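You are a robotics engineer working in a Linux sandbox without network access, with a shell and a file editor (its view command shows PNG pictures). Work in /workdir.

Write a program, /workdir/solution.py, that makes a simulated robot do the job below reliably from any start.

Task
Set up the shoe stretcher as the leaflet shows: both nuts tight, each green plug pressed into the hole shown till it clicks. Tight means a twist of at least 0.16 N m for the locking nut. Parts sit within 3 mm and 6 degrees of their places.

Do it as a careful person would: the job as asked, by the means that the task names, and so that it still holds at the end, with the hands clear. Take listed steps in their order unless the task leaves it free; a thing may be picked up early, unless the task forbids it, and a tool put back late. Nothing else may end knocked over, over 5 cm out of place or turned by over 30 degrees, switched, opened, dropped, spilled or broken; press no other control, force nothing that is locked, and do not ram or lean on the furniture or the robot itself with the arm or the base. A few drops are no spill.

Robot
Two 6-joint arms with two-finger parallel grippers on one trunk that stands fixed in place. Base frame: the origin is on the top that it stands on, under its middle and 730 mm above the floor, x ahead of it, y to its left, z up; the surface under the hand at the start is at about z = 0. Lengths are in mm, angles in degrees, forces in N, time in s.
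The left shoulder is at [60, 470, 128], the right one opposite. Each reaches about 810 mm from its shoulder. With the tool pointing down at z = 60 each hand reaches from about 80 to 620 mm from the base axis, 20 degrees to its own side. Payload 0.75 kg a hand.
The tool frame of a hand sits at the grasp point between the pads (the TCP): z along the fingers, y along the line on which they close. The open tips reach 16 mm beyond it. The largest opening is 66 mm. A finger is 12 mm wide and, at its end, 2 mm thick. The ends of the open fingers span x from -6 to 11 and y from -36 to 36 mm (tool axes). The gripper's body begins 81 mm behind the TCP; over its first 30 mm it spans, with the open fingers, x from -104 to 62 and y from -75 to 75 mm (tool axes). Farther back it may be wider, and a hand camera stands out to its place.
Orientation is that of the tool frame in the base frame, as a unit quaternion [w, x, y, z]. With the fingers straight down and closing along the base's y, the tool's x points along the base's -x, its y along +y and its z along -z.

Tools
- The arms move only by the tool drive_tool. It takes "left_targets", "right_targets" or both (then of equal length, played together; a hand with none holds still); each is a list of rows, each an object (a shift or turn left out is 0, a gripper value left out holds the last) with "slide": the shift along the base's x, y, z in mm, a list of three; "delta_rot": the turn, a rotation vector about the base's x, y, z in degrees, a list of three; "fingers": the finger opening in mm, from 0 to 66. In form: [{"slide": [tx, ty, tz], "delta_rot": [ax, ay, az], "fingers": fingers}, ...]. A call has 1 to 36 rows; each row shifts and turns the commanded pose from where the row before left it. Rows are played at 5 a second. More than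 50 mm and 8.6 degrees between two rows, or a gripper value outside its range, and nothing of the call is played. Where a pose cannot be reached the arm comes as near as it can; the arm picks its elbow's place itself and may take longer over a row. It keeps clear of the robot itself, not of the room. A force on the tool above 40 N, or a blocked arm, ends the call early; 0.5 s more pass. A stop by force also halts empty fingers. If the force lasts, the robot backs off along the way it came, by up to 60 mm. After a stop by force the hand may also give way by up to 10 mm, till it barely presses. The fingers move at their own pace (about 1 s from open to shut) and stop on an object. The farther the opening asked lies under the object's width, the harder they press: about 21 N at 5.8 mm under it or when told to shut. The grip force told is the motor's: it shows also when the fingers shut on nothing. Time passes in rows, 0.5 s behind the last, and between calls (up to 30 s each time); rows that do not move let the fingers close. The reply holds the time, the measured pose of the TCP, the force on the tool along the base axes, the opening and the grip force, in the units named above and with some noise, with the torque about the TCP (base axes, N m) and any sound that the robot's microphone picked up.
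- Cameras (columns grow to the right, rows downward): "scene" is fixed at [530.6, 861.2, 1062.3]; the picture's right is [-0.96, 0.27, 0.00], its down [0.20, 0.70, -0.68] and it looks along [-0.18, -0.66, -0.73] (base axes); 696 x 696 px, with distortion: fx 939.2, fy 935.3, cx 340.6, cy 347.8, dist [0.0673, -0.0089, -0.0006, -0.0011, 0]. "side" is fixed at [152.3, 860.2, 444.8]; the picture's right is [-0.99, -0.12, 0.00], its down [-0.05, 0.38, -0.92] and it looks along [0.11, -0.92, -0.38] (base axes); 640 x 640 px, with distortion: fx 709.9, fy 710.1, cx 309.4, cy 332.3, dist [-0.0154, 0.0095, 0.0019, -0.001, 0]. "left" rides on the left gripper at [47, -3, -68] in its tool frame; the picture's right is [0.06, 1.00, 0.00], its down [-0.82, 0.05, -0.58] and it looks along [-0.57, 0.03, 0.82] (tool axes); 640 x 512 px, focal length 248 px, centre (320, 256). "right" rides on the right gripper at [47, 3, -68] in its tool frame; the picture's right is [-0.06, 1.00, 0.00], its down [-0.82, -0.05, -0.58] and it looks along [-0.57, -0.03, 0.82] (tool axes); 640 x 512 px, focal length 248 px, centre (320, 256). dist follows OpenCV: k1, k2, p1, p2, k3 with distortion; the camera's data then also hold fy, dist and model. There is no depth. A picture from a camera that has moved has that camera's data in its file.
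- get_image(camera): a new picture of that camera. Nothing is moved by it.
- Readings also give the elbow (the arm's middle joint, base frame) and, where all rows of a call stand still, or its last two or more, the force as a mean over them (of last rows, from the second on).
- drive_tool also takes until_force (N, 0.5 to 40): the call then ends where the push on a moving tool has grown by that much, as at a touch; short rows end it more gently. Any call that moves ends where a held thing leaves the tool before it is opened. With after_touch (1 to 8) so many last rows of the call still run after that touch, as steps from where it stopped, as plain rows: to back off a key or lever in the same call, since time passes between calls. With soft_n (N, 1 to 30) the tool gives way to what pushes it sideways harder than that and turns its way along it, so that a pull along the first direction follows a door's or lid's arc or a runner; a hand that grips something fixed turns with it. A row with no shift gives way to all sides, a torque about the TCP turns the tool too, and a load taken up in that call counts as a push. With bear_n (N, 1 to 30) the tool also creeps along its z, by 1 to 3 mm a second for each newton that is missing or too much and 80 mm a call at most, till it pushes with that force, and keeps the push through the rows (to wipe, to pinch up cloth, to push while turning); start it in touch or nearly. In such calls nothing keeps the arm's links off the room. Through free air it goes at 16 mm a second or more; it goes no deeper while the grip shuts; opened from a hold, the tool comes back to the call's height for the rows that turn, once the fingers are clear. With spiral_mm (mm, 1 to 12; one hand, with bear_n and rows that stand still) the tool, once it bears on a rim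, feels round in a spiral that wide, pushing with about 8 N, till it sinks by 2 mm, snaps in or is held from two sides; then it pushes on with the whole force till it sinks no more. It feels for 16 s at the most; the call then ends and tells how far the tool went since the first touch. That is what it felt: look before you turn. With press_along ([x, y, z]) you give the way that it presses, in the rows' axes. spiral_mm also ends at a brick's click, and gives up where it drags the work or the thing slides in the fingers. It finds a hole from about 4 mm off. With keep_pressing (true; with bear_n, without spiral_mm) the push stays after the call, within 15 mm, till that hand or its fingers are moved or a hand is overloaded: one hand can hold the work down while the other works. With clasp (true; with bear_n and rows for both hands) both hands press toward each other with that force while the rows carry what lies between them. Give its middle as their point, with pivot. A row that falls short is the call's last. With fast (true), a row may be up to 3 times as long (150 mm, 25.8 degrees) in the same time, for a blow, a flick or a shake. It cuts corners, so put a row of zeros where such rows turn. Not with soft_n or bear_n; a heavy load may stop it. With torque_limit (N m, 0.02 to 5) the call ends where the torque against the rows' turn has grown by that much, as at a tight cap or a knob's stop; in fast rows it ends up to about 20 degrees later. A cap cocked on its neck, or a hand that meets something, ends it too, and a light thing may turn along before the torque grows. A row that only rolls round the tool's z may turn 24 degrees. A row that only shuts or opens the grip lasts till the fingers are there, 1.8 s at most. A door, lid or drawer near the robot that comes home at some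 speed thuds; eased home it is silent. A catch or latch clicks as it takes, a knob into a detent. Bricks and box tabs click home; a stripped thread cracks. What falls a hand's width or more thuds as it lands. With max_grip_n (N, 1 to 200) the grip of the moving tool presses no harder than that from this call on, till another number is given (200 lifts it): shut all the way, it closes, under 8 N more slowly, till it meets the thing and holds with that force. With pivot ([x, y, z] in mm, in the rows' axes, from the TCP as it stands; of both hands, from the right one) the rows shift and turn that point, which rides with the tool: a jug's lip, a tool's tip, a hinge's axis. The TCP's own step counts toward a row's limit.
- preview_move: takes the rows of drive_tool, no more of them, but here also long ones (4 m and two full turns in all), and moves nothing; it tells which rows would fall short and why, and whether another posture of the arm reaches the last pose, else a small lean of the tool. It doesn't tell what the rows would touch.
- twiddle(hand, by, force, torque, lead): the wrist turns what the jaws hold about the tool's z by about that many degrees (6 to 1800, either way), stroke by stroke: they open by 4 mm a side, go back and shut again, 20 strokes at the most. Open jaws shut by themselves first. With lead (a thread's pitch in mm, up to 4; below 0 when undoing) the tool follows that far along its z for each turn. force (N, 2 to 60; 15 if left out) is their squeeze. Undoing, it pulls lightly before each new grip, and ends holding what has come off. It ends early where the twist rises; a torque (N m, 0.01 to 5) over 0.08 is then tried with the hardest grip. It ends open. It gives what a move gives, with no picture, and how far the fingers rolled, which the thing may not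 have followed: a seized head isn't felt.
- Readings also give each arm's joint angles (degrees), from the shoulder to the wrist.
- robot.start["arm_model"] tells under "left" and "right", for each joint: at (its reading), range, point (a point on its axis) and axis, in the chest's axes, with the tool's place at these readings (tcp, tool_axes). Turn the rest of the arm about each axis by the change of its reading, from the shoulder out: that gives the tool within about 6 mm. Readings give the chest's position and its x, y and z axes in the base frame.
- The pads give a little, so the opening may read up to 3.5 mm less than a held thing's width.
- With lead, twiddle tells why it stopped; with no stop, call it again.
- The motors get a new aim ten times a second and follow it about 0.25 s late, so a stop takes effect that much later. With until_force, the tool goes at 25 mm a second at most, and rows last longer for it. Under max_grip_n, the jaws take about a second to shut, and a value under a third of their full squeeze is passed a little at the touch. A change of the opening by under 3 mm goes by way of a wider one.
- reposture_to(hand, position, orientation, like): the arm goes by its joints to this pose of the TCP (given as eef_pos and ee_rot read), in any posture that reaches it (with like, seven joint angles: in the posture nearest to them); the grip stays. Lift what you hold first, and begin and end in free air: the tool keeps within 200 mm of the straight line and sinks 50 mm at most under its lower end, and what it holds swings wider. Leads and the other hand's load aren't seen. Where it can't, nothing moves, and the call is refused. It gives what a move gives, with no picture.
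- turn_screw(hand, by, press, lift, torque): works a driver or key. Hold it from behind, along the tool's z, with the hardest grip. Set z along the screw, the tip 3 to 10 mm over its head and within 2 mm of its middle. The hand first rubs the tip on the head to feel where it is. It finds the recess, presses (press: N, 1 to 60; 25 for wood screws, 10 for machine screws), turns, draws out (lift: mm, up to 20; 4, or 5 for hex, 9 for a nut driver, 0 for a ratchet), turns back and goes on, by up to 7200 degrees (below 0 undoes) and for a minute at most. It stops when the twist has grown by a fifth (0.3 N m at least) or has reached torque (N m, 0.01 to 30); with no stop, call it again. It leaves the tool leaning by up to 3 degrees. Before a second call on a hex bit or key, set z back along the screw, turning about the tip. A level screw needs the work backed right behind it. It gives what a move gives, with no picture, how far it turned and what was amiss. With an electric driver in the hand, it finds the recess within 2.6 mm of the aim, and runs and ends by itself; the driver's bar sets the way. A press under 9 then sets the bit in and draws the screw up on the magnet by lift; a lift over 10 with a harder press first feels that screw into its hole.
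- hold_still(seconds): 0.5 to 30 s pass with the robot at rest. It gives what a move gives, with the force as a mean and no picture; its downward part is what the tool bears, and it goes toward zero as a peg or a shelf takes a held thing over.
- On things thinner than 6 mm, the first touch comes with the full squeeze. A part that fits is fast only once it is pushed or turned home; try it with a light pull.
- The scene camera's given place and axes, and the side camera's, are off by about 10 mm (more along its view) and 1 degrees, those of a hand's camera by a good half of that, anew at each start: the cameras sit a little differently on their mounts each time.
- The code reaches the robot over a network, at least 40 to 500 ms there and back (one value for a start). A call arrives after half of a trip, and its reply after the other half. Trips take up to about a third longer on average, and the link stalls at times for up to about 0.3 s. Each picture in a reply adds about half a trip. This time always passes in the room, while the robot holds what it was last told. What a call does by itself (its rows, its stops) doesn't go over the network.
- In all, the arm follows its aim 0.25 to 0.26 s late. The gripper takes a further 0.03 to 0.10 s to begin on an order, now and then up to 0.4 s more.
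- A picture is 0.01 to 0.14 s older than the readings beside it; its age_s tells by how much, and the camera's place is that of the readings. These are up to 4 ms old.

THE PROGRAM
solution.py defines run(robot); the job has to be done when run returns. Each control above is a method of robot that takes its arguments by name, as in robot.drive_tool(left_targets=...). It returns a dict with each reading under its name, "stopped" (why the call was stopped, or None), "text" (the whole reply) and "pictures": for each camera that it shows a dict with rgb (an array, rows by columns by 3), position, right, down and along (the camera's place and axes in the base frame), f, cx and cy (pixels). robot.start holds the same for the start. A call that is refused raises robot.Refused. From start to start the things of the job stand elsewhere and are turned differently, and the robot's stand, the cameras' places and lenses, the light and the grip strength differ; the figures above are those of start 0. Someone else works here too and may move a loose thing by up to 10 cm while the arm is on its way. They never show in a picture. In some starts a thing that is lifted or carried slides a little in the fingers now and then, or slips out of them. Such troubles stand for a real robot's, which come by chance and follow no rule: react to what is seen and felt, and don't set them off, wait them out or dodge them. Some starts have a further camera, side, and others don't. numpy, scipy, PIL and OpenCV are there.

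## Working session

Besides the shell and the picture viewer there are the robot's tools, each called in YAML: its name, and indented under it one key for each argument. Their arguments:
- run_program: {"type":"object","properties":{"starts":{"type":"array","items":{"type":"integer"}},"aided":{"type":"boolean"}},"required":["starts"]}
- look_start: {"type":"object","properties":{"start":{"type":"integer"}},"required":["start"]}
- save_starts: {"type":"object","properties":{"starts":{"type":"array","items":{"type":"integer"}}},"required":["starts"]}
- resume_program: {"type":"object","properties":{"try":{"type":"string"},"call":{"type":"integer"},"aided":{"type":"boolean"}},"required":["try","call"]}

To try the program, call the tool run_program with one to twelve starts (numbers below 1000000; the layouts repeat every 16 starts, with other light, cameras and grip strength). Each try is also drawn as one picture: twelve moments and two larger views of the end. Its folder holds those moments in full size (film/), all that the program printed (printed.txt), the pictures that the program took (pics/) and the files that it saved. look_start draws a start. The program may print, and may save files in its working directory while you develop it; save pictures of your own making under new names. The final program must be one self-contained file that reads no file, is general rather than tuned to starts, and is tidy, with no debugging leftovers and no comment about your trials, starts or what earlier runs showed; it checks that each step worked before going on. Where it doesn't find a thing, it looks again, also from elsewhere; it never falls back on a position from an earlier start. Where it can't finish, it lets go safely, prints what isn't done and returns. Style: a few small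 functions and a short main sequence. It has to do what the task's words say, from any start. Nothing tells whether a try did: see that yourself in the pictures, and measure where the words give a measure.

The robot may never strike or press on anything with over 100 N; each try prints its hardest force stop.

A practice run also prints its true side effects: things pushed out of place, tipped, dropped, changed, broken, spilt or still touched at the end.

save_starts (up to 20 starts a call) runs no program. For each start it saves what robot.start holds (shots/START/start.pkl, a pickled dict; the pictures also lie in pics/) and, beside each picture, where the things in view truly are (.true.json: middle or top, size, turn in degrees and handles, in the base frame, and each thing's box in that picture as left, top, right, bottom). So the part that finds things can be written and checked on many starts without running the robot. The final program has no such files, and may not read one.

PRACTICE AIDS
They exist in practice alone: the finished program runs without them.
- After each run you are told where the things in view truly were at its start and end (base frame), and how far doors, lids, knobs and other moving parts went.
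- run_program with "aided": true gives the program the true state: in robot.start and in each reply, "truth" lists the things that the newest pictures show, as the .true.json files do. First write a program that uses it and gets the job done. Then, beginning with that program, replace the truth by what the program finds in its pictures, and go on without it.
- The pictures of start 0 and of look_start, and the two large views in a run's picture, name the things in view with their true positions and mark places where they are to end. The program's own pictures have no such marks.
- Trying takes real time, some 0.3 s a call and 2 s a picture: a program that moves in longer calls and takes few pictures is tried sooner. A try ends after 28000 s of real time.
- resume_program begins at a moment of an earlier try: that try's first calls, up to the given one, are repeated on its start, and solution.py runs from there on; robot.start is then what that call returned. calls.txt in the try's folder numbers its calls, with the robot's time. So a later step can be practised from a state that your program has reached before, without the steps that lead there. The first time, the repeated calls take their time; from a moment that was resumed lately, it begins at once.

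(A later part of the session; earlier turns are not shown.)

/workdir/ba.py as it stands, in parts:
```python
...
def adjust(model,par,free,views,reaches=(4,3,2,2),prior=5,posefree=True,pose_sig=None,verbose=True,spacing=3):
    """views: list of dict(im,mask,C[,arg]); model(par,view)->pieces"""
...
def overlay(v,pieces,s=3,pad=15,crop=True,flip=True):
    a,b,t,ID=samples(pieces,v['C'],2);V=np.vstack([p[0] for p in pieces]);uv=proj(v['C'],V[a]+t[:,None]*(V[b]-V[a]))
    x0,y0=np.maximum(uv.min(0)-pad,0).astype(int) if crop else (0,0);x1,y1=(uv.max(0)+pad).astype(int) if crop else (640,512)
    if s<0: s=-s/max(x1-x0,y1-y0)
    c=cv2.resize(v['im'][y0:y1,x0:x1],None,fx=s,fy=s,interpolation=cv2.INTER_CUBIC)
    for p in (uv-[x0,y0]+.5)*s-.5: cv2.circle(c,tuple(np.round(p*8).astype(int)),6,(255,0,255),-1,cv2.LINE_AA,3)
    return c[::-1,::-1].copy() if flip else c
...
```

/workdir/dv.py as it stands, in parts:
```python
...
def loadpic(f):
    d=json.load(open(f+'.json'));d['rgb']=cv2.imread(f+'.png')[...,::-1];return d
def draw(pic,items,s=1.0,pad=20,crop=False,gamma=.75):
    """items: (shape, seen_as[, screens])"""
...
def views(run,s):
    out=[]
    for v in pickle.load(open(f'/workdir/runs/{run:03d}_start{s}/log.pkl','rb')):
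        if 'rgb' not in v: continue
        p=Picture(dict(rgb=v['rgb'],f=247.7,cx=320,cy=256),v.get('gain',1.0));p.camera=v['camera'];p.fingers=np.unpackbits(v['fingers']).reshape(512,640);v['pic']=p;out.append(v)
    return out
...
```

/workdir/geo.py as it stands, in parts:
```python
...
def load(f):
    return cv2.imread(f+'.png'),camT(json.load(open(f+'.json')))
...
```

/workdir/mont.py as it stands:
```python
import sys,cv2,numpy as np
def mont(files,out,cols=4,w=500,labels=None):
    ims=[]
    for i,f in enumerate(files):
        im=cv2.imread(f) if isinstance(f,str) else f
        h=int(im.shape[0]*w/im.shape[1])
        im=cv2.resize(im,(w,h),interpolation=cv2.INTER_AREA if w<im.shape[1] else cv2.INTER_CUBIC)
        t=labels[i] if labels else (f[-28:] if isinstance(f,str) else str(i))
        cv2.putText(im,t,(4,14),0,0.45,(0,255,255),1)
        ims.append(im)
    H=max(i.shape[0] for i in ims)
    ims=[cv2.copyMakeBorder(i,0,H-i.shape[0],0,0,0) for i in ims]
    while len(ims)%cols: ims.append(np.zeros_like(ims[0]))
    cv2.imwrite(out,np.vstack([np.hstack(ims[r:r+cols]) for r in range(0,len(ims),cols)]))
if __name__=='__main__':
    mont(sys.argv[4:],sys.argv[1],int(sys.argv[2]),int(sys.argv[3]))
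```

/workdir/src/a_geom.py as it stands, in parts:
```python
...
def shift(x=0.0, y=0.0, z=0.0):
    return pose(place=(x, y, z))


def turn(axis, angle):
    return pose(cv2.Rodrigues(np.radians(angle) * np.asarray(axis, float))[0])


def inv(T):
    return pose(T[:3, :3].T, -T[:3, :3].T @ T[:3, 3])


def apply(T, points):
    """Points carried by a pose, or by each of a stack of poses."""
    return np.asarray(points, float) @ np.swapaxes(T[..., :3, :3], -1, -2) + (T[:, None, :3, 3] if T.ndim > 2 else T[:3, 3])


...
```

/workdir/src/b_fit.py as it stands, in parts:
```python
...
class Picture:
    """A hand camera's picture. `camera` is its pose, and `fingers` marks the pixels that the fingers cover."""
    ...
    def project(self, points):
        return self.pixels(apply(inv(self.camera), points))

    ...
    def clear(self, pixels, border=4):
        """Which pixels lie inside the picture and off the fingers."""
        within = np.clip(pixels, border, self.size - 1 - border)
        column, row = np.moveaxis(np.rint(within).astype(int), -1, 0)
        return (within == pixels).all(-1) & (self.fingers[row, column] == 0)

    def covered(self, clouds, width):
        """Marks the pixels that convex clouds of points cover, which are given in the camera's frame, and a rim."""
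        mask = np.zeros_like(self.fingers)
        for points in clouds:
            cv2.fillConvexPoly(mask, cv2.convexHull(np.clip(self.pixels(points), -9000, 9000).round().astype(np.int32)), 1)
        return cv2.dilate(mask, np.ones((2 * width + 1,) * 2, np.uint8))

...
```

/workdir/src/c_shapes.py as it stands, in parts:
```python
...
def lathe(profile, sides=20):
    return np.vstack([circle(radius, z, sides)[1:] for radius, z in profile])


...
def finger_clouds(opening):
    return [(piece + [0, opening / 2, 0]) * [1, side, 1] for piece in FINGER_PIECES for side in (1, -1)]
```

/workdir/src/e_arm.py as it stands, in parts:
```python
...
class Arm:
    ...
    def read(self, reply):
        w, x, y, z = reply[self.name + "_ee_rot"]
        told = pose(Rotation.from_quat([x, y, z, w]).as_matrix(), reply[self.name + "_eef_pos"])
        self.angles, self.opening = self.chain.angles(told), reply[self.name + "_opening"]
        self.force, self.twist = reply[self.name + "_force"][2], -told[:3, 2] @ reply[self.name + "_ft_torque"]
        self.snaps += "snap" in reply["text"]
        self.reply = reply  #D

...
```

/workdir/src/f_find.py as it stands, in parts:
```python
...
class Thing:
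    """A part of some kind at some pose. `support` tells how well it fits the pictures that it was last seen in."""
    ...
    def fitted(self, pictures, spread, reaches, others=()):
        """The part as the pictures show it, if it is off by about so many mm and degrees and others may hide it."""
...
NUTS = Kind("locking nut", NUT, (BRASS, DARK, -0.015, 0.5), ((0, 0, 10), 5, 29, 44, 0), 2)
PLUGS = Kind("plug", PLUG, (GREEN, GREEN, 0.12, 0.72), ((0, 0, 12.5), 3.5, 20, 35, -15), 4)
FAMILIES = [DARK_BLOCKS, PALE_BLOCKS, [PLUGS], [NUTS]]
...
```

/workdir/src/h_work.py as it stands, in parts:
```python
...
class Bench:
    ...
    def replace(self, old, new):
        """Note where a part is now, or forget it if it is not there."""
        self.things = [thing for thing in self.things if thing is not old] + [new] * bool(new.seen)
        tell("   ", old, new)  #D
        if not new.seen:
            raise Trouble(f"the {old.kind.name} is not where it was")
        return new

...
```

```bash
cd /workdir; grep -v "^right_\|^chest\|elbow\|^$" runs/017_start32/log.txt | cut -c1-330 | head -150
```

```text
time_s: 4.9
left_eef_pos: [302.1, 498.8, 258.1]
left_ee_rot: [0.0, 0.003, 1.0, -0.004]
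left_force: [6.1, 0.7, 4.0]
left_ft_torque: [-0.05, 0.18, -0.01]
left_opening: 66.0
left_grasp_force: 0.0
left_joint angles: [-7.1, -21.5, 0.0, 106.0, 0.4, 95.6, -7.4]
left joints allow a turn about the tool's z of: [160.0, -180.0]
--- left initial aim [47.54 37.51 48.99  0.22 91.53 47.91]
-160 [-0.    1.58  0.6  -0.13 -0.27  0.25] [ 4.9 -5.   0.7] [-0.09 -0.06  0.04] [421.3  74.7 130.5]
-80 [-0.02  1.65  0.79  0.1  -0.37 -0.68] [ 9.7 -9.3  1.8] [ 0.1   0.03 -0.02] [420.6  74.5 128.9]
0 [ 0.02  1.51  0.97 -0.01 -0.61 -0.24] [ 7.5 -7.9  1.7] [0.1  0.19 0.  ] [420.8  74.4 129.2]
80 [ 0.    1.48  1.34 -0.02 -1.   -0.3 ] [ 6.4 -6.5  0.8] [ 0.09  0.18 -0.02] [421.   74.4 127.6]
160 [ 0.05  1.38  1.45 -0.11 -0.89 -0.14] [ 4.8 -3.8  0.5] [0.09 0.17 0.  ] [420.4  74.9 127.9]
80 [ 0.07  1.27  0.87 -0.18 -0.53  0.02] [ 3.  -3.4  0.7] [0.12 0.08 0.04] [420.9  74.4 132. ]
0 [ 0.04  1.36  0.92  0.1  -0.7   0.04] [ 5.9 -7.   1.8] [0.02 0.03 0.  ] [420.7  73.6 130.9]
-80 [ 0.03  1.34  0.77  0.17 -0.26  0.04] [-2.5  2.5 -1.3] [-0.04 -0.04  0.02] [419.9  74.3 131.9]
-160 [-0.01  1.26  0.78 -0.13 -0.13  0.12] [-5.9  5.8 -3.3] [-0.16 -0.07  0.04] [420.6  75.6 132.6]
time_s: 36.0
left_eef_pos: [420.3, 75.7, 134.1]
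left_ee_rot: [0.0, 0.972, -0.237, -0.001]
left_force: [-2.2, 2.4, -2.5]
left_ft_torque: [0.01, 0.0, 0.02]
left_opening: 66.0
left_grasp_force: 0.1
left_joint angles: [47.6, 38.8, 0.0, 49.4, 0.0, 91.8, -159.9]
after reposture [ 0.02  1.36  0.32 -0.16  0.39  0.15]
--- left reposture aim [  47.54   37.51   48.99    0.22   91.53 -160.  ]
-160 [ 0.03  1.33  0.35 -0.16 -0.02  0.17] [ 5.8 -5.2  0.9] [ 0.12  0.1  -0.01] [421.1  74.6 134.2]
-80 [-0.03  1.22  0.5   0.09 -0.02 -0.38] [-2.   1.7 -1.8] [-0.08 -0.13 -0.02] [420.5  74.8 134.4]
0 [ 0.    1.13  0.72 -0.11 -0.18  0.  ] [ 1.2 -1.1 -0.3] [-0.05 -0.02  0.03] [420.7  75.2 134.1]
80 [ 0.04  1.23  0.17 -0.12  0.36 -0.25] [-6.4  7.8 -4. ] [-0.09 -0.16  0.03] [420.4  75.  136. ]
160 [ 0.05  1.22  0.27 -0.11 -0.02 -0.14] [ 4.5 -5.4  1.5] [ 0.17  0.1  -0.01] [421.   74.2 135.6]
80 [ 0.02  1.31  0.27 -0.02 -0.02  0.08] [ 2.7 -2.6  0.8] [-0.01 -0.09  0.01] [421.   74.2 134.8]
0 [ 0.05  1.25  0.18 -0.05  0.09  0.21] [ 4. -5.  2.] [0.11 0.1  0.02] [420.8  74.1 135.8]
-80 [ 0.04  1.23  0.42 -0.02  0.02  0.41] [ 1.5 -1.2 -0.2] [0.06 0.   0.01] [420.4  74.5 134.7]
-160 [ 0.03  1.1   0.6  -0.07 -0.11 -0.08] [ 3.5 -2.6  1.4] [ 0.07  0.16 -0.01] [420.5  74.8 135. ]
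   [26 drive_tool t56] left joints allow a turn about the tool's z of: [10.0, -330.0] | stopped in row 2 (left hand): the force on the tool changed by as much as was asked; the commanded pose now lies on the row's line, as 
stopped stopped in row 2 (left hand): the force on the tool changed by as much as was asked; the commanded pose now lies on the row's line, as far along as the tool got [  47.6    38.7    49.41    0.32   91.54 -160.52]
time_s: 56.0
left_eef_pos: [420.0, 74.1, 135.1]
left_ee_rot: [0.004, 0.97, -0.243, 0.001]
left_force: [-2.9, 3.3, -2.5]
left_ft_torque: [0.01, -0.08, 0.01]
left_opening: 66.0
left_grasp_force: 0.0
left_joint angles: [47.6, 38.7, 0.0, 49.5, 0.2, 91.5, -160.5]
left joints allow a turn about the tool's z of: [10.0, -330.0]
stopped in row 2 (left hand): the force on the tool changed by as much as was asked; the commanded pose now lies on the row's line, as far along as the tool got
--- left stop aim [  47.6    38.7    49.41    0.32   91.54 -160.52]
-160 [ 0.05  0.03 -0.06 -0.22 -0.1  -0.11] [ 4.9 -5.9  0.9] [ 0.1   0.12 -0.02] [420.6  73.9 135.1]
-80 [ 0.34  1.3  -3.26 -1.44  3.31  0.32] [-9.2 10.3 -4. ] [-0.17 -0.06 -0.01] [420.8  75.9 140.1]
0 [ 0.08  2.85 -6.02 -0.54  5.86 -0.03] [-6.   7.7 -1.9] [ 0.    0.01 -0.01] [420.2  75.5 139.9]
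80 [-0.35  2.96 -4.8   1.17  4.34 -0.47] [  8.3 -10.7   3.4] [0.19 0.07 0.  ] [419.9  73.1 132.6]
160 [-0.5   1.16 -0.76  1.09  0.44 -0.43] [ 5.8 -7.6 -0.8] [-0.05 -0.09  0.04] [421.4  73.9 128.3]
80 [-0.53  2.1  -4.57  1.38  4.3  -0.25] [ 0.6 -0.2  1. ] [0.08 0.09 0.05] [420.1  74.2 139.4]
0 [-0.    3.51 -6.13 -0.43  5.53  0.51] [ 8.8 -8.6  2.7] [ 0.11  0.17 -0.01] [421.6  74.6 134.3]
-80 [ 0.42  2.13 -2.46 -1.68  2.55  0.92] [-1.6  2.  -3.2] [-0.11 -0.08 -0.01] [421.   75.9 128.1]
-160 [ 0.1   0.75 -0.08 -0.22  0.03  0.16] [ 1.4 -3.7 -2.1] [-0.12 -0.15 -0.01] [420.   73.8 128.5]
--- right initial aim [47.72 36.74 50.63  0.24 90.35 47.81]
-160 [-0.01  1.95  0.41 -0.24 -0.51  0.53] [9.4 9.6 0.7] [-0.01 -0.08  0.  ] [420.3 -73.9 126.6]
-80 [-0.01  1.99  0.3  -0.35 -0.04  0.08] [ 1.8  1.6 -1.5] [ 0.17 -0.08  0.  ] [419.7 -75.  126.9]
0 [ 0.04  1.75 -0.17 -0.43  0.54  0.12] [4.7 4.8 0.1] [-0.2   0.03  0.04] [419.3 -75.2 131.6]
80 [-0.04  1.75 -0.05  0.33  0.21 -0.26] [ 0.1  0.5 -0.9] [ 0.11 -0.09  0.01] [418.4 -73.4 130.9]
160 [-0.11  1.66  0.96  0.24 -0.82  0.04] [9.1 9.6 0.9] [ 0.02  0.11 -0.02] [419.2 -74.  126.5]
80 [-0.13  1.57  0.12  0.43  0.27  0.02] [0.1 0.3 0.5] [-0.11  0.15 -0.01] [418.2 -74.3 131.7]
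0 [-0.14  1.62 -0.6   0.03  1.01  0.21] [-2.9 -3.4 -1. ] [-0.02  0.04 -0.01] [419.2 -75.4 135. ]
-80 [-0.03  1.58 -0.23 -0.41  0.27  0.15] [2.4 2.6 0.5] [ 0.08 -0.02 -0.04] [420.5 -74.8 133.4]
-160 [ 0.05  1.5   1.24 -0.27 -1.13  0.37] [ 5.8  5.2 -1.5] [ 0.06 -0.02 -0.02] [419.5 -74.1 126.5]
time_s: 111.7
left_eef_pos: [300.1, 499.2, 273.7]
left_ee_rot: [-0.011, -0.001, 1.0, 0.008]
left_force: [0.9, 0.3, -0.2]
left_ft_torque: [-0.02, 0.03, 0.0]
left_opening: 66.0
left_grasp_force: 0.1
left_joint angles: [-6.1, -20.8, 0.0, 102.4, -1.0, 99.6, -6.2]
after reposture [ 0.06  1.6   0.96 -0.3  -0.38  0.13]
--- right reposture aim [  47.72   36.74   50.63    0.24   90.35 -160.  ]
-160 [ 0.06  1.54  0.98 -0.08 -0.21  0.12] [-1.6 -1.4 -3.8] [ 0.07 -0.22 -0.01] [417.4 -75.3 127.5]
-80 [-0.    1.49  0.6   0.05  0.02 -0.32] [-3.6 -4.1 -3.8] [ 0.06 -0.17  0.01] [417.8 -75.  129.9]
0 [ 0.03  1.45  0.54 -0.07  0.08 -0.4 ] [-3.9 -4.1 -3.6] [ 0.09 -0.17  0.01] [417.9 -75.1 130.6]
80 [-0.04  1.52  0.23 -0.03  0.11 -0.04] [4.5 4.6 0.1] [-0.04 -0.01 -0.01] [418.9 -74.7 131.6]
160 [-0.02  1.41  0.31  0.04  0.25 -0.12] [-1.9 -1.2 -2.6] [ 0.   -0.05 -0.03] [418.1 -75.  132.2]
80 [-0.05  1.35  0.5   0.07  0.07  0.2 ] [-3.3 -4.2 -2.1] [ 0.07 -0.14  0.01] [418.2 -75.1 131.8]
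0 [-0.03  1.38  0.44 -0.01  0.11  0.06] [-2.5 -1.6 -2.2] [ 0.1  -0.14 -0.04] [418.3 -75.1 131.8]
-80 [-0.02  1.34  0.61 -0.08 -0.23  0.17] [7.3 8.7 1.3] [-0.22  0.05 -0.03] [418.8 -74.8 131.3]
-160 [ 0.01  1.32  0.56 -0.02  0.1   0.19] [-2.8 -4.2 -3. ] [ 0.06 -0.18 -0.04] [417.8 -75.2 131.7]
   [59 drive_tool t132] right joints allow a turn about the tool's z of: [330.0, -10.0] | stopped in row 3 (right hand): the force on the tool changed by as much as was asked; the commanded pose now lies on the row's line, a
stopped stopped in row 3 (right hand): the force on the tool changed by as much as was asked; the commanded pose now lies on the row's line, as far along as the tool got [  47.73   38.06   51.16    0.38   90.53 -159.92]
time_s: 132.0
left_eef_pos: [299.8, 499.4, 274.0]
left_ee_rot: [-0.011, -0.002, 1.0, 0.008]
left_force: [1.2, -0.7, -0.3]
left_ft_torque: [-0.01, 0.03, -0.03]
left_opening: 66.0
left_grasp_force: 0.1
left_joint angles: [-6.2, -20.9, 0.0, 102.4, -1.0, 99.6, -6.2]
right joints allow a turn about the tool's z of: [330.0, -10.0]
stopped in row 3 (right hand): the force on the tool changed by as much as was asked; the commanded pose now lies on the row's line, as far along as the tool got
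--- right stop aim [  47.73   38.06   51.16    0.38   90.53 -159.92]
-160 [-0.04 -0.06  0.1   0.1  -0.1   0.05] [-1.8 -0.8 -1.5] [-0.05 -0.11 -0.01] [417.3 -74.9 132. ]
-80 [ 0.39  0.37 -1.19 -1.37  1.62  0.29] [-9.3 -9.  -2.6] [ 0.18 -0.06  0.04] [417.1 -76.9 134.7]
0 [ 0.22  2.27 -4.61 -0.53  4.8   0.04] [-2.3 -1.   0.6] [-0.18  0.07  0.01] [416.3 -75.7 135. ]
80 [-0.35  2.35 -3.77  1.11  3.57 -0.71] [6.5 7.9 2.5] [-0.18  0.01  0.  ] [417.1 -74.3 129.8]
160 [-0.44  1.52 -0.91  0.92  0.62 -0.17] [7.9 7.5 0. ] [0.01 0.11 0.04] [418.6 -74.8 122.5]
80 [-0.47  1.47 -3.17  1.26  3.29 -0.24] [2.9 1.7 2.2] [-0.21  0.02  0.  ] [416.8 -75.4 134.9]
0 [ 0.04  2.49 -4.94 -0.27  4.92  0.25] [ -9.  -10.4  -3. ] [ 0.15 -0.05 -0.01] [417.3 -75.7 134.6]
-80 [ 0.39  2.49 -2.59 -1.38  2.22  0.45] [ 9.7 10.7  0.3] [-0.12 -0.01  0.  ] [418.9 -74.9 122.3]
-160 [ 0.08  0.94  0.07 -0.25 -0.15  0.27] [8.9 9.7 1.6] [-0.03  0.   -0.01] [417.6 -74.8 122.8]
left hand would fall short: row 1 (row 1: joint 5 at its end (1 is at the shoulder); short by 247.0 mm and 0.0 degrees; no clear posture reaches the last pose from here)
time_s: 163.2
left_eef_pos: [302.1, 500.4, 274.0]
left_ee_rot: [0.007, 1.0, 0.024, 0.015]
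left_force: [4.8, 0.6, 3.6]
left_ft_torque: [-0.1, 0.16, -0.01]
left_opening: 66.0
left_grasp_force: 0.2
left_joint angles: [-7.9, -22.2, 0.0, 103.5, 1.0, 97.0, 174.9]
left hand out of reach, approached as far as the arm can: row 10 (row 10: joint 6 at its end (1 is at the shoulder); short by 1.0 mm and 17.0 degrees)
left joints allow a turn about the tool's z of: [350.0, 0.0]
```

```bash
cd /workdir && grep -n "reposture" -B1 runs/017_start32/calls.txt
cat >> dv.py <<'E'
KINDS={k.name:k for f in FAMILIES for k in f};KINDS['bunion plug']=PLUGS
def looks(run,s):
    out=[];d=f'/workdir/runs/{run:03d}_start{s}';f=open(d+'/looks.pkl','rb')
    while True:
        try: v=pickle.load(f)
        except EOFError: return out
        v['file']=f"{d}/pics/{v['images']:03d}_{v['hand']}";out.append(v)
def lookpic(v):
    p=Picture(loadpic(v['file']),v['gain']);p.camera=v['camera'];p.fingers=p.covered([apply(inv(v['mount']),c) for c in finger_clouds(v['opening'])],3);return p
def true_pose(t,bed):
    k=KINDS[t['name']];c=(0,0,8) if k is NUTS else (0,0,11) if k is PLUGS else (2.5,0,20) if 'heel' in k.name else (k.middle[0],np.sign(k.middle[1])*18.5,26)
    return inv(bed)@shift(*t['centre'])@turn(Z,t['yaw']+90)@shift(*-np.array(c))
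E
ls runs/016_start18/pics | sed -n '9,14p'
cat > t32.py <<'E'
from dv import *
import collections
R=collections.defaultdict(list)
for s,last in ((18,100),(26,47)):
    for v in looks(16,s)[:last]:
        if v['support']<.6: continue
        p=lookpic(v);T=[Thing(KINDS[t['name']],true_pose(t,v['bed'])) for t in v['truth'] if t['name'] in KINDS and t['tilt']<3]
        for th in T:
            d=th.middle-p.camera[:3,3];D=np.linalg.norm(d)
            if D>230 or p.clear(p.project(apply(th.pose,th.kind.skin))).mean()<.75: continue
            if v['held'] and v['held'][0]==th.kind.name: continue
            f=th.fitted([p],(3,3,3,.7,.7,1),(4,2.5,2.5),[o for o in T if o is not th])
            if not f.seen: continue
            e=f.middle-th.middle;R[th.kind.name].append((s,D,e@d/D,*e,f.support))
for k,r in sorted(R.items()):
    r=np.array(r)
    for s in (18,26):
        for lo,hi in ((0,140),(140,180),(180,230)):
            m=(r[:,0]==s)&(r[:,1]>lo)&(r[:,1]<hi)
            if m.sum()>1: print(f'{k:22s}',s,lo,m.sum(),'along %.1f+-%.1f'%(r[m,2].mean(),r[m,2].std()),'e',r[m,3:6].mean(0),r[m,3:6].std(0),'sup %.2f'%r[m,6].mean())
E
python3 t32.py
```

```text
15-15 35.2 s drive_tool
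16:16 36.0 s reposture_to
--
48-48 110.9 s drive_tool
49:49 111.7 s reposture_to
008_left.json
008_left.png
010_left.json
010_left.png
013_left.json
013_left.pngTraceback (most recent call last):
  File "/workdir/t32.py", line 7, in <module>
    p=lookpic(v);T=[Thing(KINDS[t['name']],true_pose(t,v['bed'])) for t in v['truth'] if t['name'] in KINDS and t['tilt']<3]
  File "/workdir/dv.py", line 43, in lookpic
    p=Picture(loadpic(v['file']),v['gain']);p.camera=v['camera'];p.fingers=p.covered([apply(inv(v['mount']),c) for c in finger_clouds(v['opening'])],3);return p
              ~~~~~~~^^^^^^^^^^^
  File "/workdir/dv.py", line 11, in loadpic
    d=json.load(open(f+'.json'));d['rgb']=cv2.imread(f+'.png')[...,::-1];return d
                ~~~~^^^^^^^^^^^
FileNotFoundError: [Errno 2] No such file or directory: '/workdir/runs/016_start18/pics/002_left.json'
```

```bash
cd /workdir && sed -i "s/{v\['images'\]:03d}/{v['call']:03d}/" dv.py && python3 t32.py
```

```text
Traceback (most recent call last):
  File "/workdir/t32.py", line 7, in <module>
    p=lookpic(v);T=[Thing(KINDS[t['name']],true_pose(t,v['bed'])) for t in v['truth'] if t['name'] in KINDS and t['tilt']<3]
  File "/workdir/dv.py", line 43, in lookpic
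    p=Picture(loadpic(v['file']),v['gain']);p.camera=v['camera'];p.fingers=p.covered([apply(inv(v['mount']),c) for c in finger_clouds(v['opening'])],3);return p
              ~~~~~~~^^^^^^^^^^^
  File "/workdir/dv.py", line 11, in loadpic
    d=json.load(open(f+'.json'));d['rgb']=cv2.imread(f+'.png')[...,::-1];return d
                ~~~~^^^^^^^^^^^
FileNotFoundError: [Errno 2] No such file or directory: '/workdir/runs/016_start18/pics/012_left.json'
```

```bash
cd /workdir && grep get_image runs/016_start18/calls.txt | head -8; ls runs/016_start18/pics | grep png | head -12; python3 -c "
from dv import *
print([(v['call'],v['images']) for v in looks(16,18)[:8]])"
```

```text
6 13.5 s get_image
8 17.4 s get_image
10 23.2 s get_image
12 28.4 s get_image
15 39.5 s get_image
17 43.3 s get_image
19 49.1 s get_image
21 54.2 s get_image
000_left.png
000_right.png
000_scene.png
000_side.png
008_left.png
010_left.png
013_left.png
016_left.png
020_right.png
023_right.png
026_right.png
029_right.png
[(8, 2), (10, 3), (12, 4), (17, 6), (19, 7), (21, 8), (24, 9), (26, 10)]
```

```bash
cd /workdir && python3 - <<'E'
s=open('dv.py').read()
s=s.replace("""f=open(d+'/looks.pkl','rb')""","""f=open(d+'/looks.pkl','rb');F=sorted((x[:-4] for x in glob.glob(d+'/pics/*.png') if '/000_' not in x),key=lambda x:int(x.split('/')[-1].split('_')[0]))""")
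s=s.replace("""f"{d}/pics/{v['call']:03d}_{v['hand']}\"""","F[v['images']-1]")
open('dv.py','w').write(s)
E
python3 t32.py
```

```text
dark heel block        18 0 46 along -2.1+-0.6 e [-0.38  0.01  2.14] [0.46 0.37 0.54] sup 0.80
dark heel block        18 140 3 along -0.6+-0.3 e [ 0.15 -0.11  0.78] [0.26 0.24 0.28] sup 0.87
dark heel block        26 0 5 along -2.1+-0.2 e [ 0.03 -0.05  2.06] [0.69 0.55 0.23] sup 0.87
locking nut            18 0 13 along -3.2+-0.7 e [0.11 0.12 3.25] [0.59 0.86 0.66] sup 0.67
locking nut            18 140 3 along -1.0+-0.1 e [0.58 0.85 1.04] [0.15 0.52 0.35] sup 0.80
locking nut            26 0 12 along -2.7+-0.8 e [ 0.01 -0.63  2.79] [0.47 1.18 0.74] sup 0.71
locking nut            26 140 6 along -2.0+-1.0 e [ 0.07 -1.87  1.46] [0.6  1.18 0.5 ] sup 0.79
pale heel block        18 0 3 along -1.4+-0.3 e [-0.16 -0.08  1.57] [0.33 0.14 0.23] sup 0.81
pale heel block        26 0 3 along -2.8+-1.5 e [-1.67  0.11  2.24] [1.33 0.1  0.78] sup 0.77
```

```bash
cd /workdir && cat > t33.py <<'E'
from dv import *
ims=[]
L=looks(16,26)
for n,name in ((16,'pale heel block'),(17,'pale heel block'),(18,'pale heel block'),(20,'pale heel block'),(21,'dark heel block'),(23,'dark heel block'),(24,'dark heel block'),(36,'locking nut')):
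    v=L[n-1];p=lookpic(v)
    T=min((true_pose(t,v['bed']) for t in v['truth'] if t['name']==name),key=lambda T:np.linalg.norm(T[:3,3]-p.camera[:3,3]))
    ims.append(draw(p,[(KINDS[name].shape,inv(p.camera)@T)],480,12,True))
mont(ims,'tmp/m.png',4,480)
E
python3 t33.py
```

```text
(no output)
```

View /workdir/tmp/m.png

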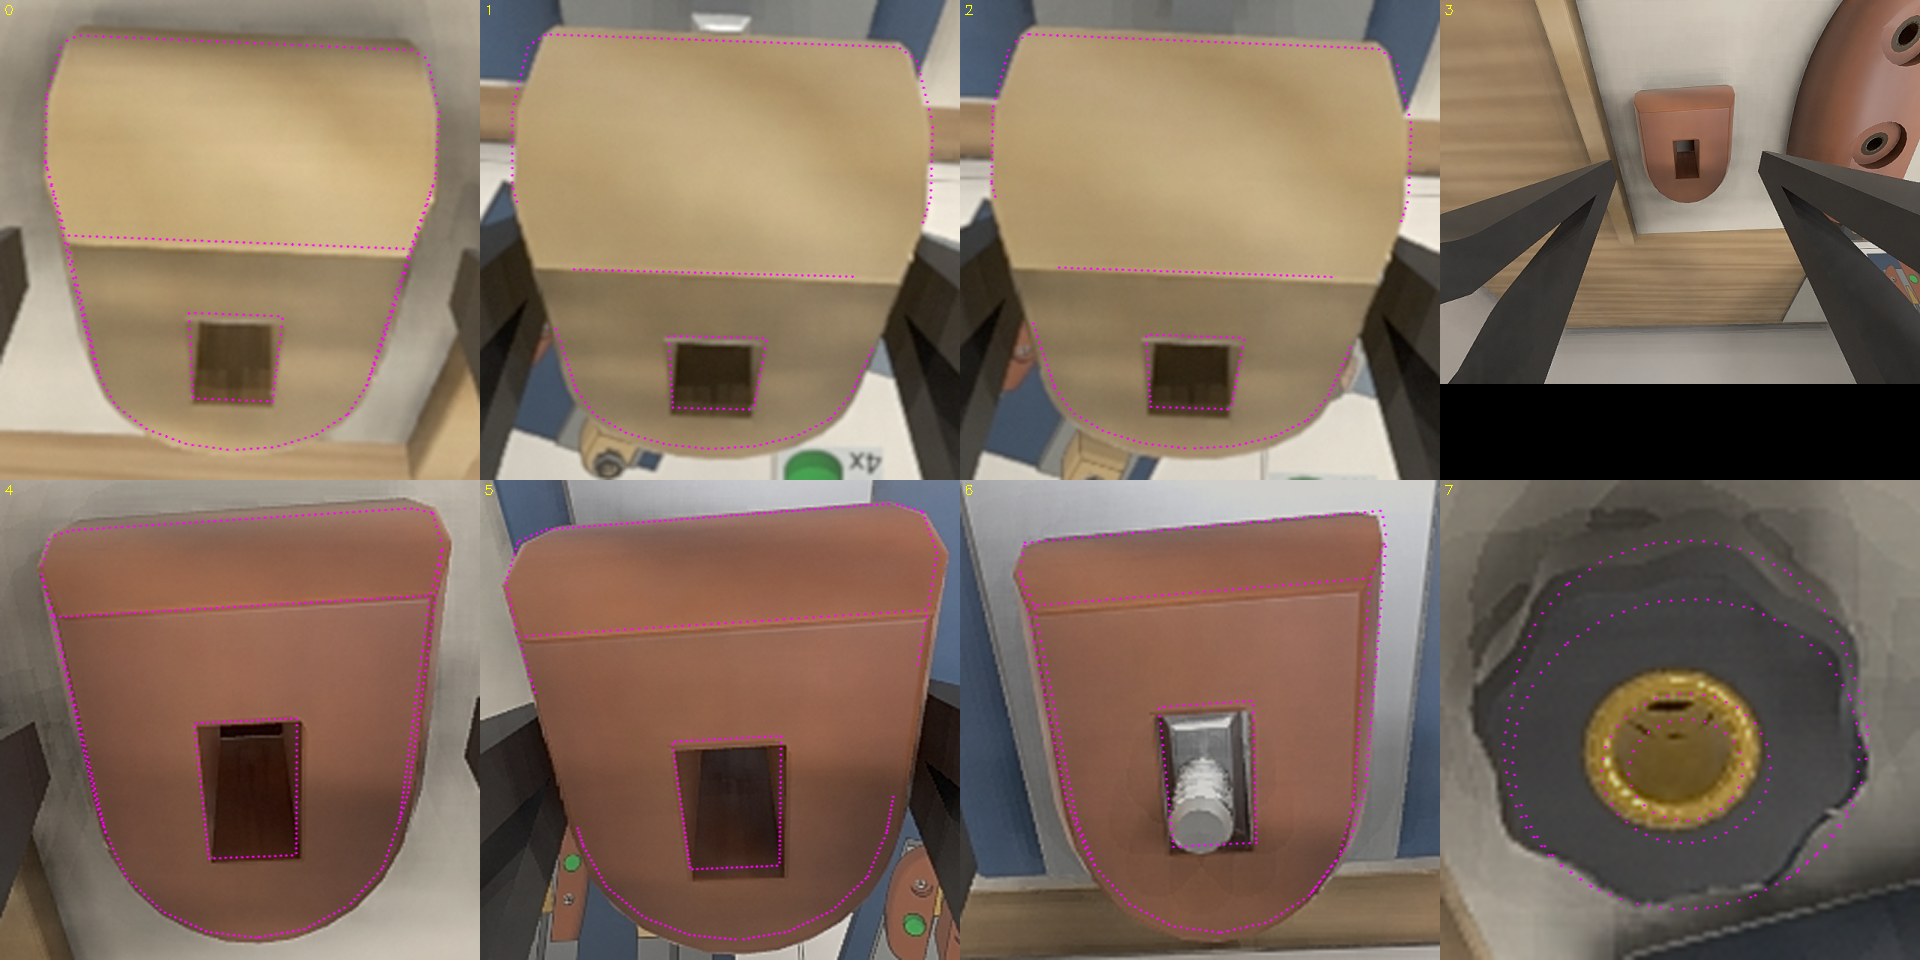

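```bash
cd /workdir && cat geo.py | head -30; cat > t34.py <<'E'
from dv import *
import ba
def collect(names,sel,far=200):
    V=[]
    for s,last in ((18,100),(26,47)):
        for v in looks(16,s)[:last]:
            if v['support']<.6: continue
            for t in v['truth']:
                if t['name'] not in names or t['tilt']>2 or v['held'] and v['held'][0]==t['name']: continue
                T=true_pose(t,v['bed']);k=KINDS[t['name']]
                if np.linalg.norm(T[:2,3]-[95,72*np.sign(T[1,3])])<3: T[:2,3]=95,72*np.sign(T[1,3])
                if np.linalg.norm(T[:3,3]-v['camera'][:3,3])>far: continue
                p=lookpic(v)
                if p.clear(p.project(apply(T,k.skin))).mean()<.7: continue
                V.append(dict(im=np.ascontiguousarray(np.clip(p.rgb[...,::-1],0,255).astype('u1')),mask=p.fingers>0,C=inv(T)@p.camera,tag=(s,v['n'],t['name'],T[:3,3].round()),T=T))
    return V
if __name__=='__main__':
    V=collect(['pale heel block','dark heel block'],None)
    V=[v for v in V if not(v['tag'][0]==18 and v['tag'][1]>40 and v['tag'][1]%6)]
    V=[v for v in V if not (v['tag'][0]==26 and v['tag'][1]>37)]
    for run,ss in ((8,(1,2,18,9)),):
        for s in ss:
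            for v in views(run,s):
                if 'heel' in v['tag']: V.append(dict(im=np.ascontiguousarray(v['rgb'][...,::-1]),mask=v['pic'].fingers>0,C=inv(v['part']@shift(-2.5,0,-20))@v['camera'],tag=(s,v['tag'])))
    print(len(V))
    for v in V: v['C0']=v['C'].copy()
    par={}
    L=((0, 25, -27, 33), (6, 26, -29.1, 34.5), (20, 25.3, -29.8, 34.1), (30, 24, -27.2, 32.5),(39.3, 20.4, -24, 27.2))
    for i,l in enumerate(L): par.update({f'z{i}':l[0],f'h{i}':l[1],f'f{i}':l[2],f'r{i}':l[3]})
    par.update(e=108,sl=10.6,sw=6.3,sx=0)
    def model(p,v):
        arc=np.radians(np.linspace(-90,90,9));P=[]
        for i in range(5):
            z,h,f,r=(p[k+str(i)] for k in 'zhfr')
            P+=[(f,h,z),(f,-h,z)]+[(r-p['e']/100*h*(1-np.cos(a)),h*np.sin(a),z) for a in arc]
        slot=np.array([(p['sx']+p['sl']*a,p['sw']*b,p['z4']) for a,b in ((1,1),(1,-1),(-1,-1),(-1,1))])
        return [(np.array(P),'solid'),(slot,('line',Z,True))]
    free=[k for k in par if k not in('z0','z1','z2','z3')]
    ba.adjust(model,par,free,V,(6,5,4,3,2,2),prior=2,pose_sig=[.45,.45,.45,.1,.1,.1],spacing=4)
    mont([ba.overlay(v,model(par,v),-400) for v in V[::len(V)//10][:10]],'tmp/m.png',5,400)
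E
python3 t34.py
```

```text
import numpy as np, cv2, json, pickle, glob
from scipy.spatial import ConvexHull
from scipy.spatial.transform import Rotation as Rot
from scipy.optimize import least_squares
np.set_printoptions(precision=2, suppress=True, linewidth=200)
F=247.7
def T_(R=np.eye(3),t=(0,0,0)):
    T=np.eye(4);T[:3,:3]=R;T[:3,3]=t;return T
def exp6(x): return T_(Rot.from_rotvec(x[3:6],degrees=True).as_matrix(),x[:3])
def ap(T,P): return np.asarray(P,float)@T[:3,:3].T+T[:3,3]
def camT(p):
    R=np.array([p['right'],p['down'],p['along']],float).T
    return T_(Rot.from_matrix(R).as_matrix(),p['position'])
def proj(C,P):
    Q=(np.asarray(P,float)-C[:3,3])@C[:3,:3]
    return Q[...,:2]/Q[...,2:]*F+[319.5,255.5]
def back(C,uv,z):
    uv=np.atleast_2d(np.array(uv,float))
    d=np.c_[(uv-[319.5,255.5])/F,np.ones(len(uv))]@C[:3,:3].T
    return C[:3,3]+d*((z-C[2,3])/d[:,2])[:,None]
def load(f):
    return cv2.imread(f+'.png'),camT(json.load(open(f+'.json')))
def zoom(im,x0,y0,x1,y1,s,grid=20):
    c=cv2.resize(im[y0:y1,x0:x1],None,fx=s,fy=s,interpolation=cv2.INTER_CUBIC)
    for x in range(-(-x0//grid)*grid,x1,grid):
        X=int((x-x0+.5)*s); cv2.line(c,(X,0),(X,8),(0,255,255),1); cv2.putText(c,str(x),(X+2,20),0,.35,(0,255,255),1)
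    for y in range(-(-y0//grid)*grid,y1,grid):
        Y=int((y-y0+.5)*s); cv2.line(c,(0,Y),(8,Y),(0,255,255),1); cv2.putText(c,str(y),(10,Y+4),0,.35,(0,255,255),1)
    return c
54
{'h0': 24.8, 'f0': -27.2, 'r0': 33.2, 'h1': 25.4, 'f1': -30.5, 'r1': 34.6, 'h2': 24.9, 'f2': -30.3, 'r2': 34.0, 'h3': 24.4, 'f3': -27.3, 'r3': 32.6, 'z4': 40.2, 'h4': 20.6, 'f4': -24.0, 'r4': 27.3, 'e': 109.6, 'sl': 10.5, 'sw': 6.3, 'sx': -0.0} med [0.29 0.34 0.33 0.33 0.3  0.39 0.32 0.36 0.36 0.36 0.37 0.31 0.34 0.38 0.32 0.38 0.33 0.39 0.4  0.39 0.36 0.43 0.42 0.4  0.46 0.41 0.37 0.35 0.44 0.39 0.44 0.34 0.45 0.42 0.47 0.35 0.38 0.41 0.34
 0.46 0.37 0.35 0.35 0.28 0.34 0.4  0.33 0.36 0.49 0.42 0.3  0.35 0.44 0.3 ]
```

View /workdir/tmp/m.png

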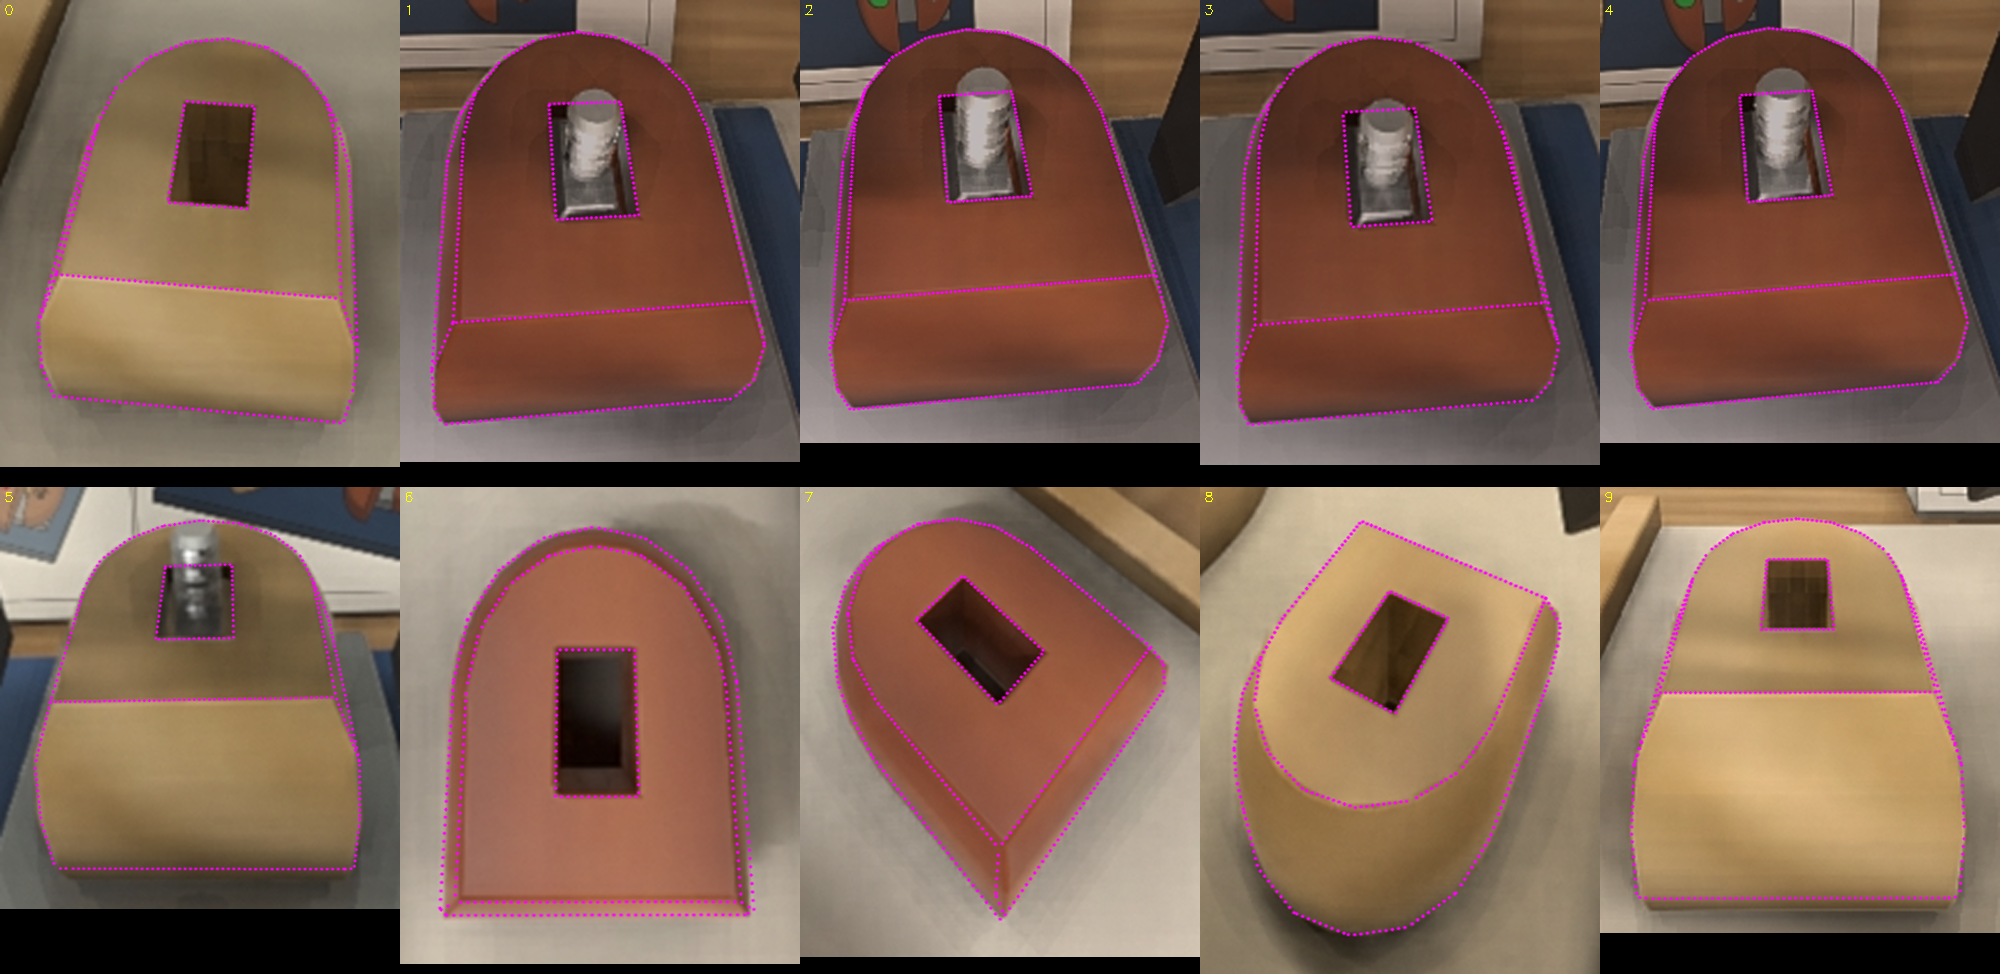

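```bash
cd /workdir && cat > t35.py <<'E'
from t34 import *
V=collect(['pale heel block','dark heel block'],None)
V=[v for v in V if not(v['tag'][0]==18 and v['tag'][1]>40 and v['tag'][1]%6)]
V=[v for v in V if not (v['tag'][0]==26 and v['tag'][1]>37)]
for s in (1,2,18,9):
    for v in views(8,s):
        if 'heel' in v['tag']: V.append(dict(im=np.ascontiguousarray(v['rgb'][...,::-1]),mask=v['pic'].fingers>0,C=inv(v['part']@shift(-2.5,0,-20))@v['camera'],tag=(s,v['tag'])))
for v in V: v['C0']=v['C'].copy()
par=dict(z0=0,z1=9,z2=24,z3=40,s0=93,s1=101,s2=98,s3=80,e=109,sl=10.5,sw=6.3,cx=2,W=25.7,L=32)
def model(p,v):
    arc=np.radians(np.linspace(-90,90,9));P=[]
    for i in range(4):
        z,s=p['z%d'%i],p['s%d'%i]/100;h=p['W']*s;f=p['cx']-p['L']*s;r=p['cx']+p['L']*s
        P+=[(f,h,z),(f,-h,z)]+[(r-p['e']/100*h*(1-np.cos(a)),h*np.sin(a),z) for a in arc]
    slot=np.array([(p['sl']*a,p['sw']*b,p['z3']) for a,b in ((1,1),(1,-1),(-1,-1),(-1,1))])
    return [(np.array(P),'solid'),(slot,('line',Z,True))]
free=[k for k in par if k not in('z0','L')]
ba.adjust(model,par,free,V,(6,5,4,3,2,2),prior=4,pose_sig=[.45,.45,.45,.1,.1,.1],spacing=4)
V=collect(['locking nut'],None)
V=[v for v in V if abs(v['T'][0,3]-95)<1]
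for v in V: v['C0']=v['C'].copy()
print([v['tag'][:2]+(v['tag'][3][2],) for v in V])
par=dict(r=14.4,za=4.5,zb=13.7,rt=13.4,zt=15,ro=6.5,ri=4.4,zr=15.6)
def nut(p,v):
    return [(ba.lathe([(p['r'],p['za']),(p['r'],p['zb']),(p['rt'],p['zt'])],24),'sil'),(ba.lathe([(p['ro'],p['zr'])]),('line',Z,True)),(ba.lathe([(p['ri'],p['zr'])]),('line',Z,True))]
ba.adjust(nut,par,['r','ro','ri','zr','zt'],V,(4,4,3,3,3),prior=1,pose_sig=[.5,.5,.3,.1,.1,.1],spacing=3)
mont([ba.overlay(v,nut(par,v),-400) for v in V[::len(V)//10][:10]],'tmp/m.png',5,400)
E
python3 t35.py
```

```text
{'z1': 5.6, 'z2': 29.1, 'z3': 40.1, 's0': 96.5, 's1': 100.9, 's2': 95.9, 's3': 80.5, 'e': 109.0, 'sl': 10.5, 'sw': 6.3, 'cx': 1.8, 'W': 25.6} med [0.27 0.3  0.27 0.39 0.39 0.37 0.36 0.4  0.37 0.36 0.41 0.35 0.38 0.38 0.4  0.37 0.38 0.42 0.38 0.38 0.42 0.51 0.5  0.33 0.25 0.37 0.36 0.35 0.4  0.34 0.51 0.39 0.54 0.31 0.43 0.38 0.36 0.39 0.41
 0.31 0.35 0.26 0.29 0.37 0.51 0.47 0.34 0.22 0.55 0.39 0.35 0.31 0.44 0.34]
[(18, 89, np.float64(88.0)), (18, 90, np.float64(88.0)), (18, 91, np.float64(88.0)), (18, 92, np.float64(87.0)), (18, 93, np.float64(86.0)), (18, 94, np.float64(85.0)), (18, 95, np.float64(83.0)), (18, 96, np.float64(82.0)), (18, 97, np.float64(81.0)), (18, 98, np.float64(80.0)), (18, 99, np.float64(80.0)), (26, 39, np.float64(88.0)), (26, 40, np.float64(88.0)), (26, 41, np.float64(87.0)), (26, 42, np.float64(86.0)), (26, 43, np.float64(84.0)), (26, 44, np.float64(83.0)), (26, 45, np.float64(82.0)), (26, 46, np.float64(81.0)), (26, 47, np.float64(80.0))]
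{'r': 14.8, 'ro': 6.7, 'ri': 4.4, 'zr': 16.3, 'zt': 16.2} med [0.37 0.35 0.43 0.41 0.35 0.36 0.36 0.38 0.35 0.32 0.32 0.3  0.31 0.36 0.23 0.25 0.29 0.25 0.3  0.35]
```

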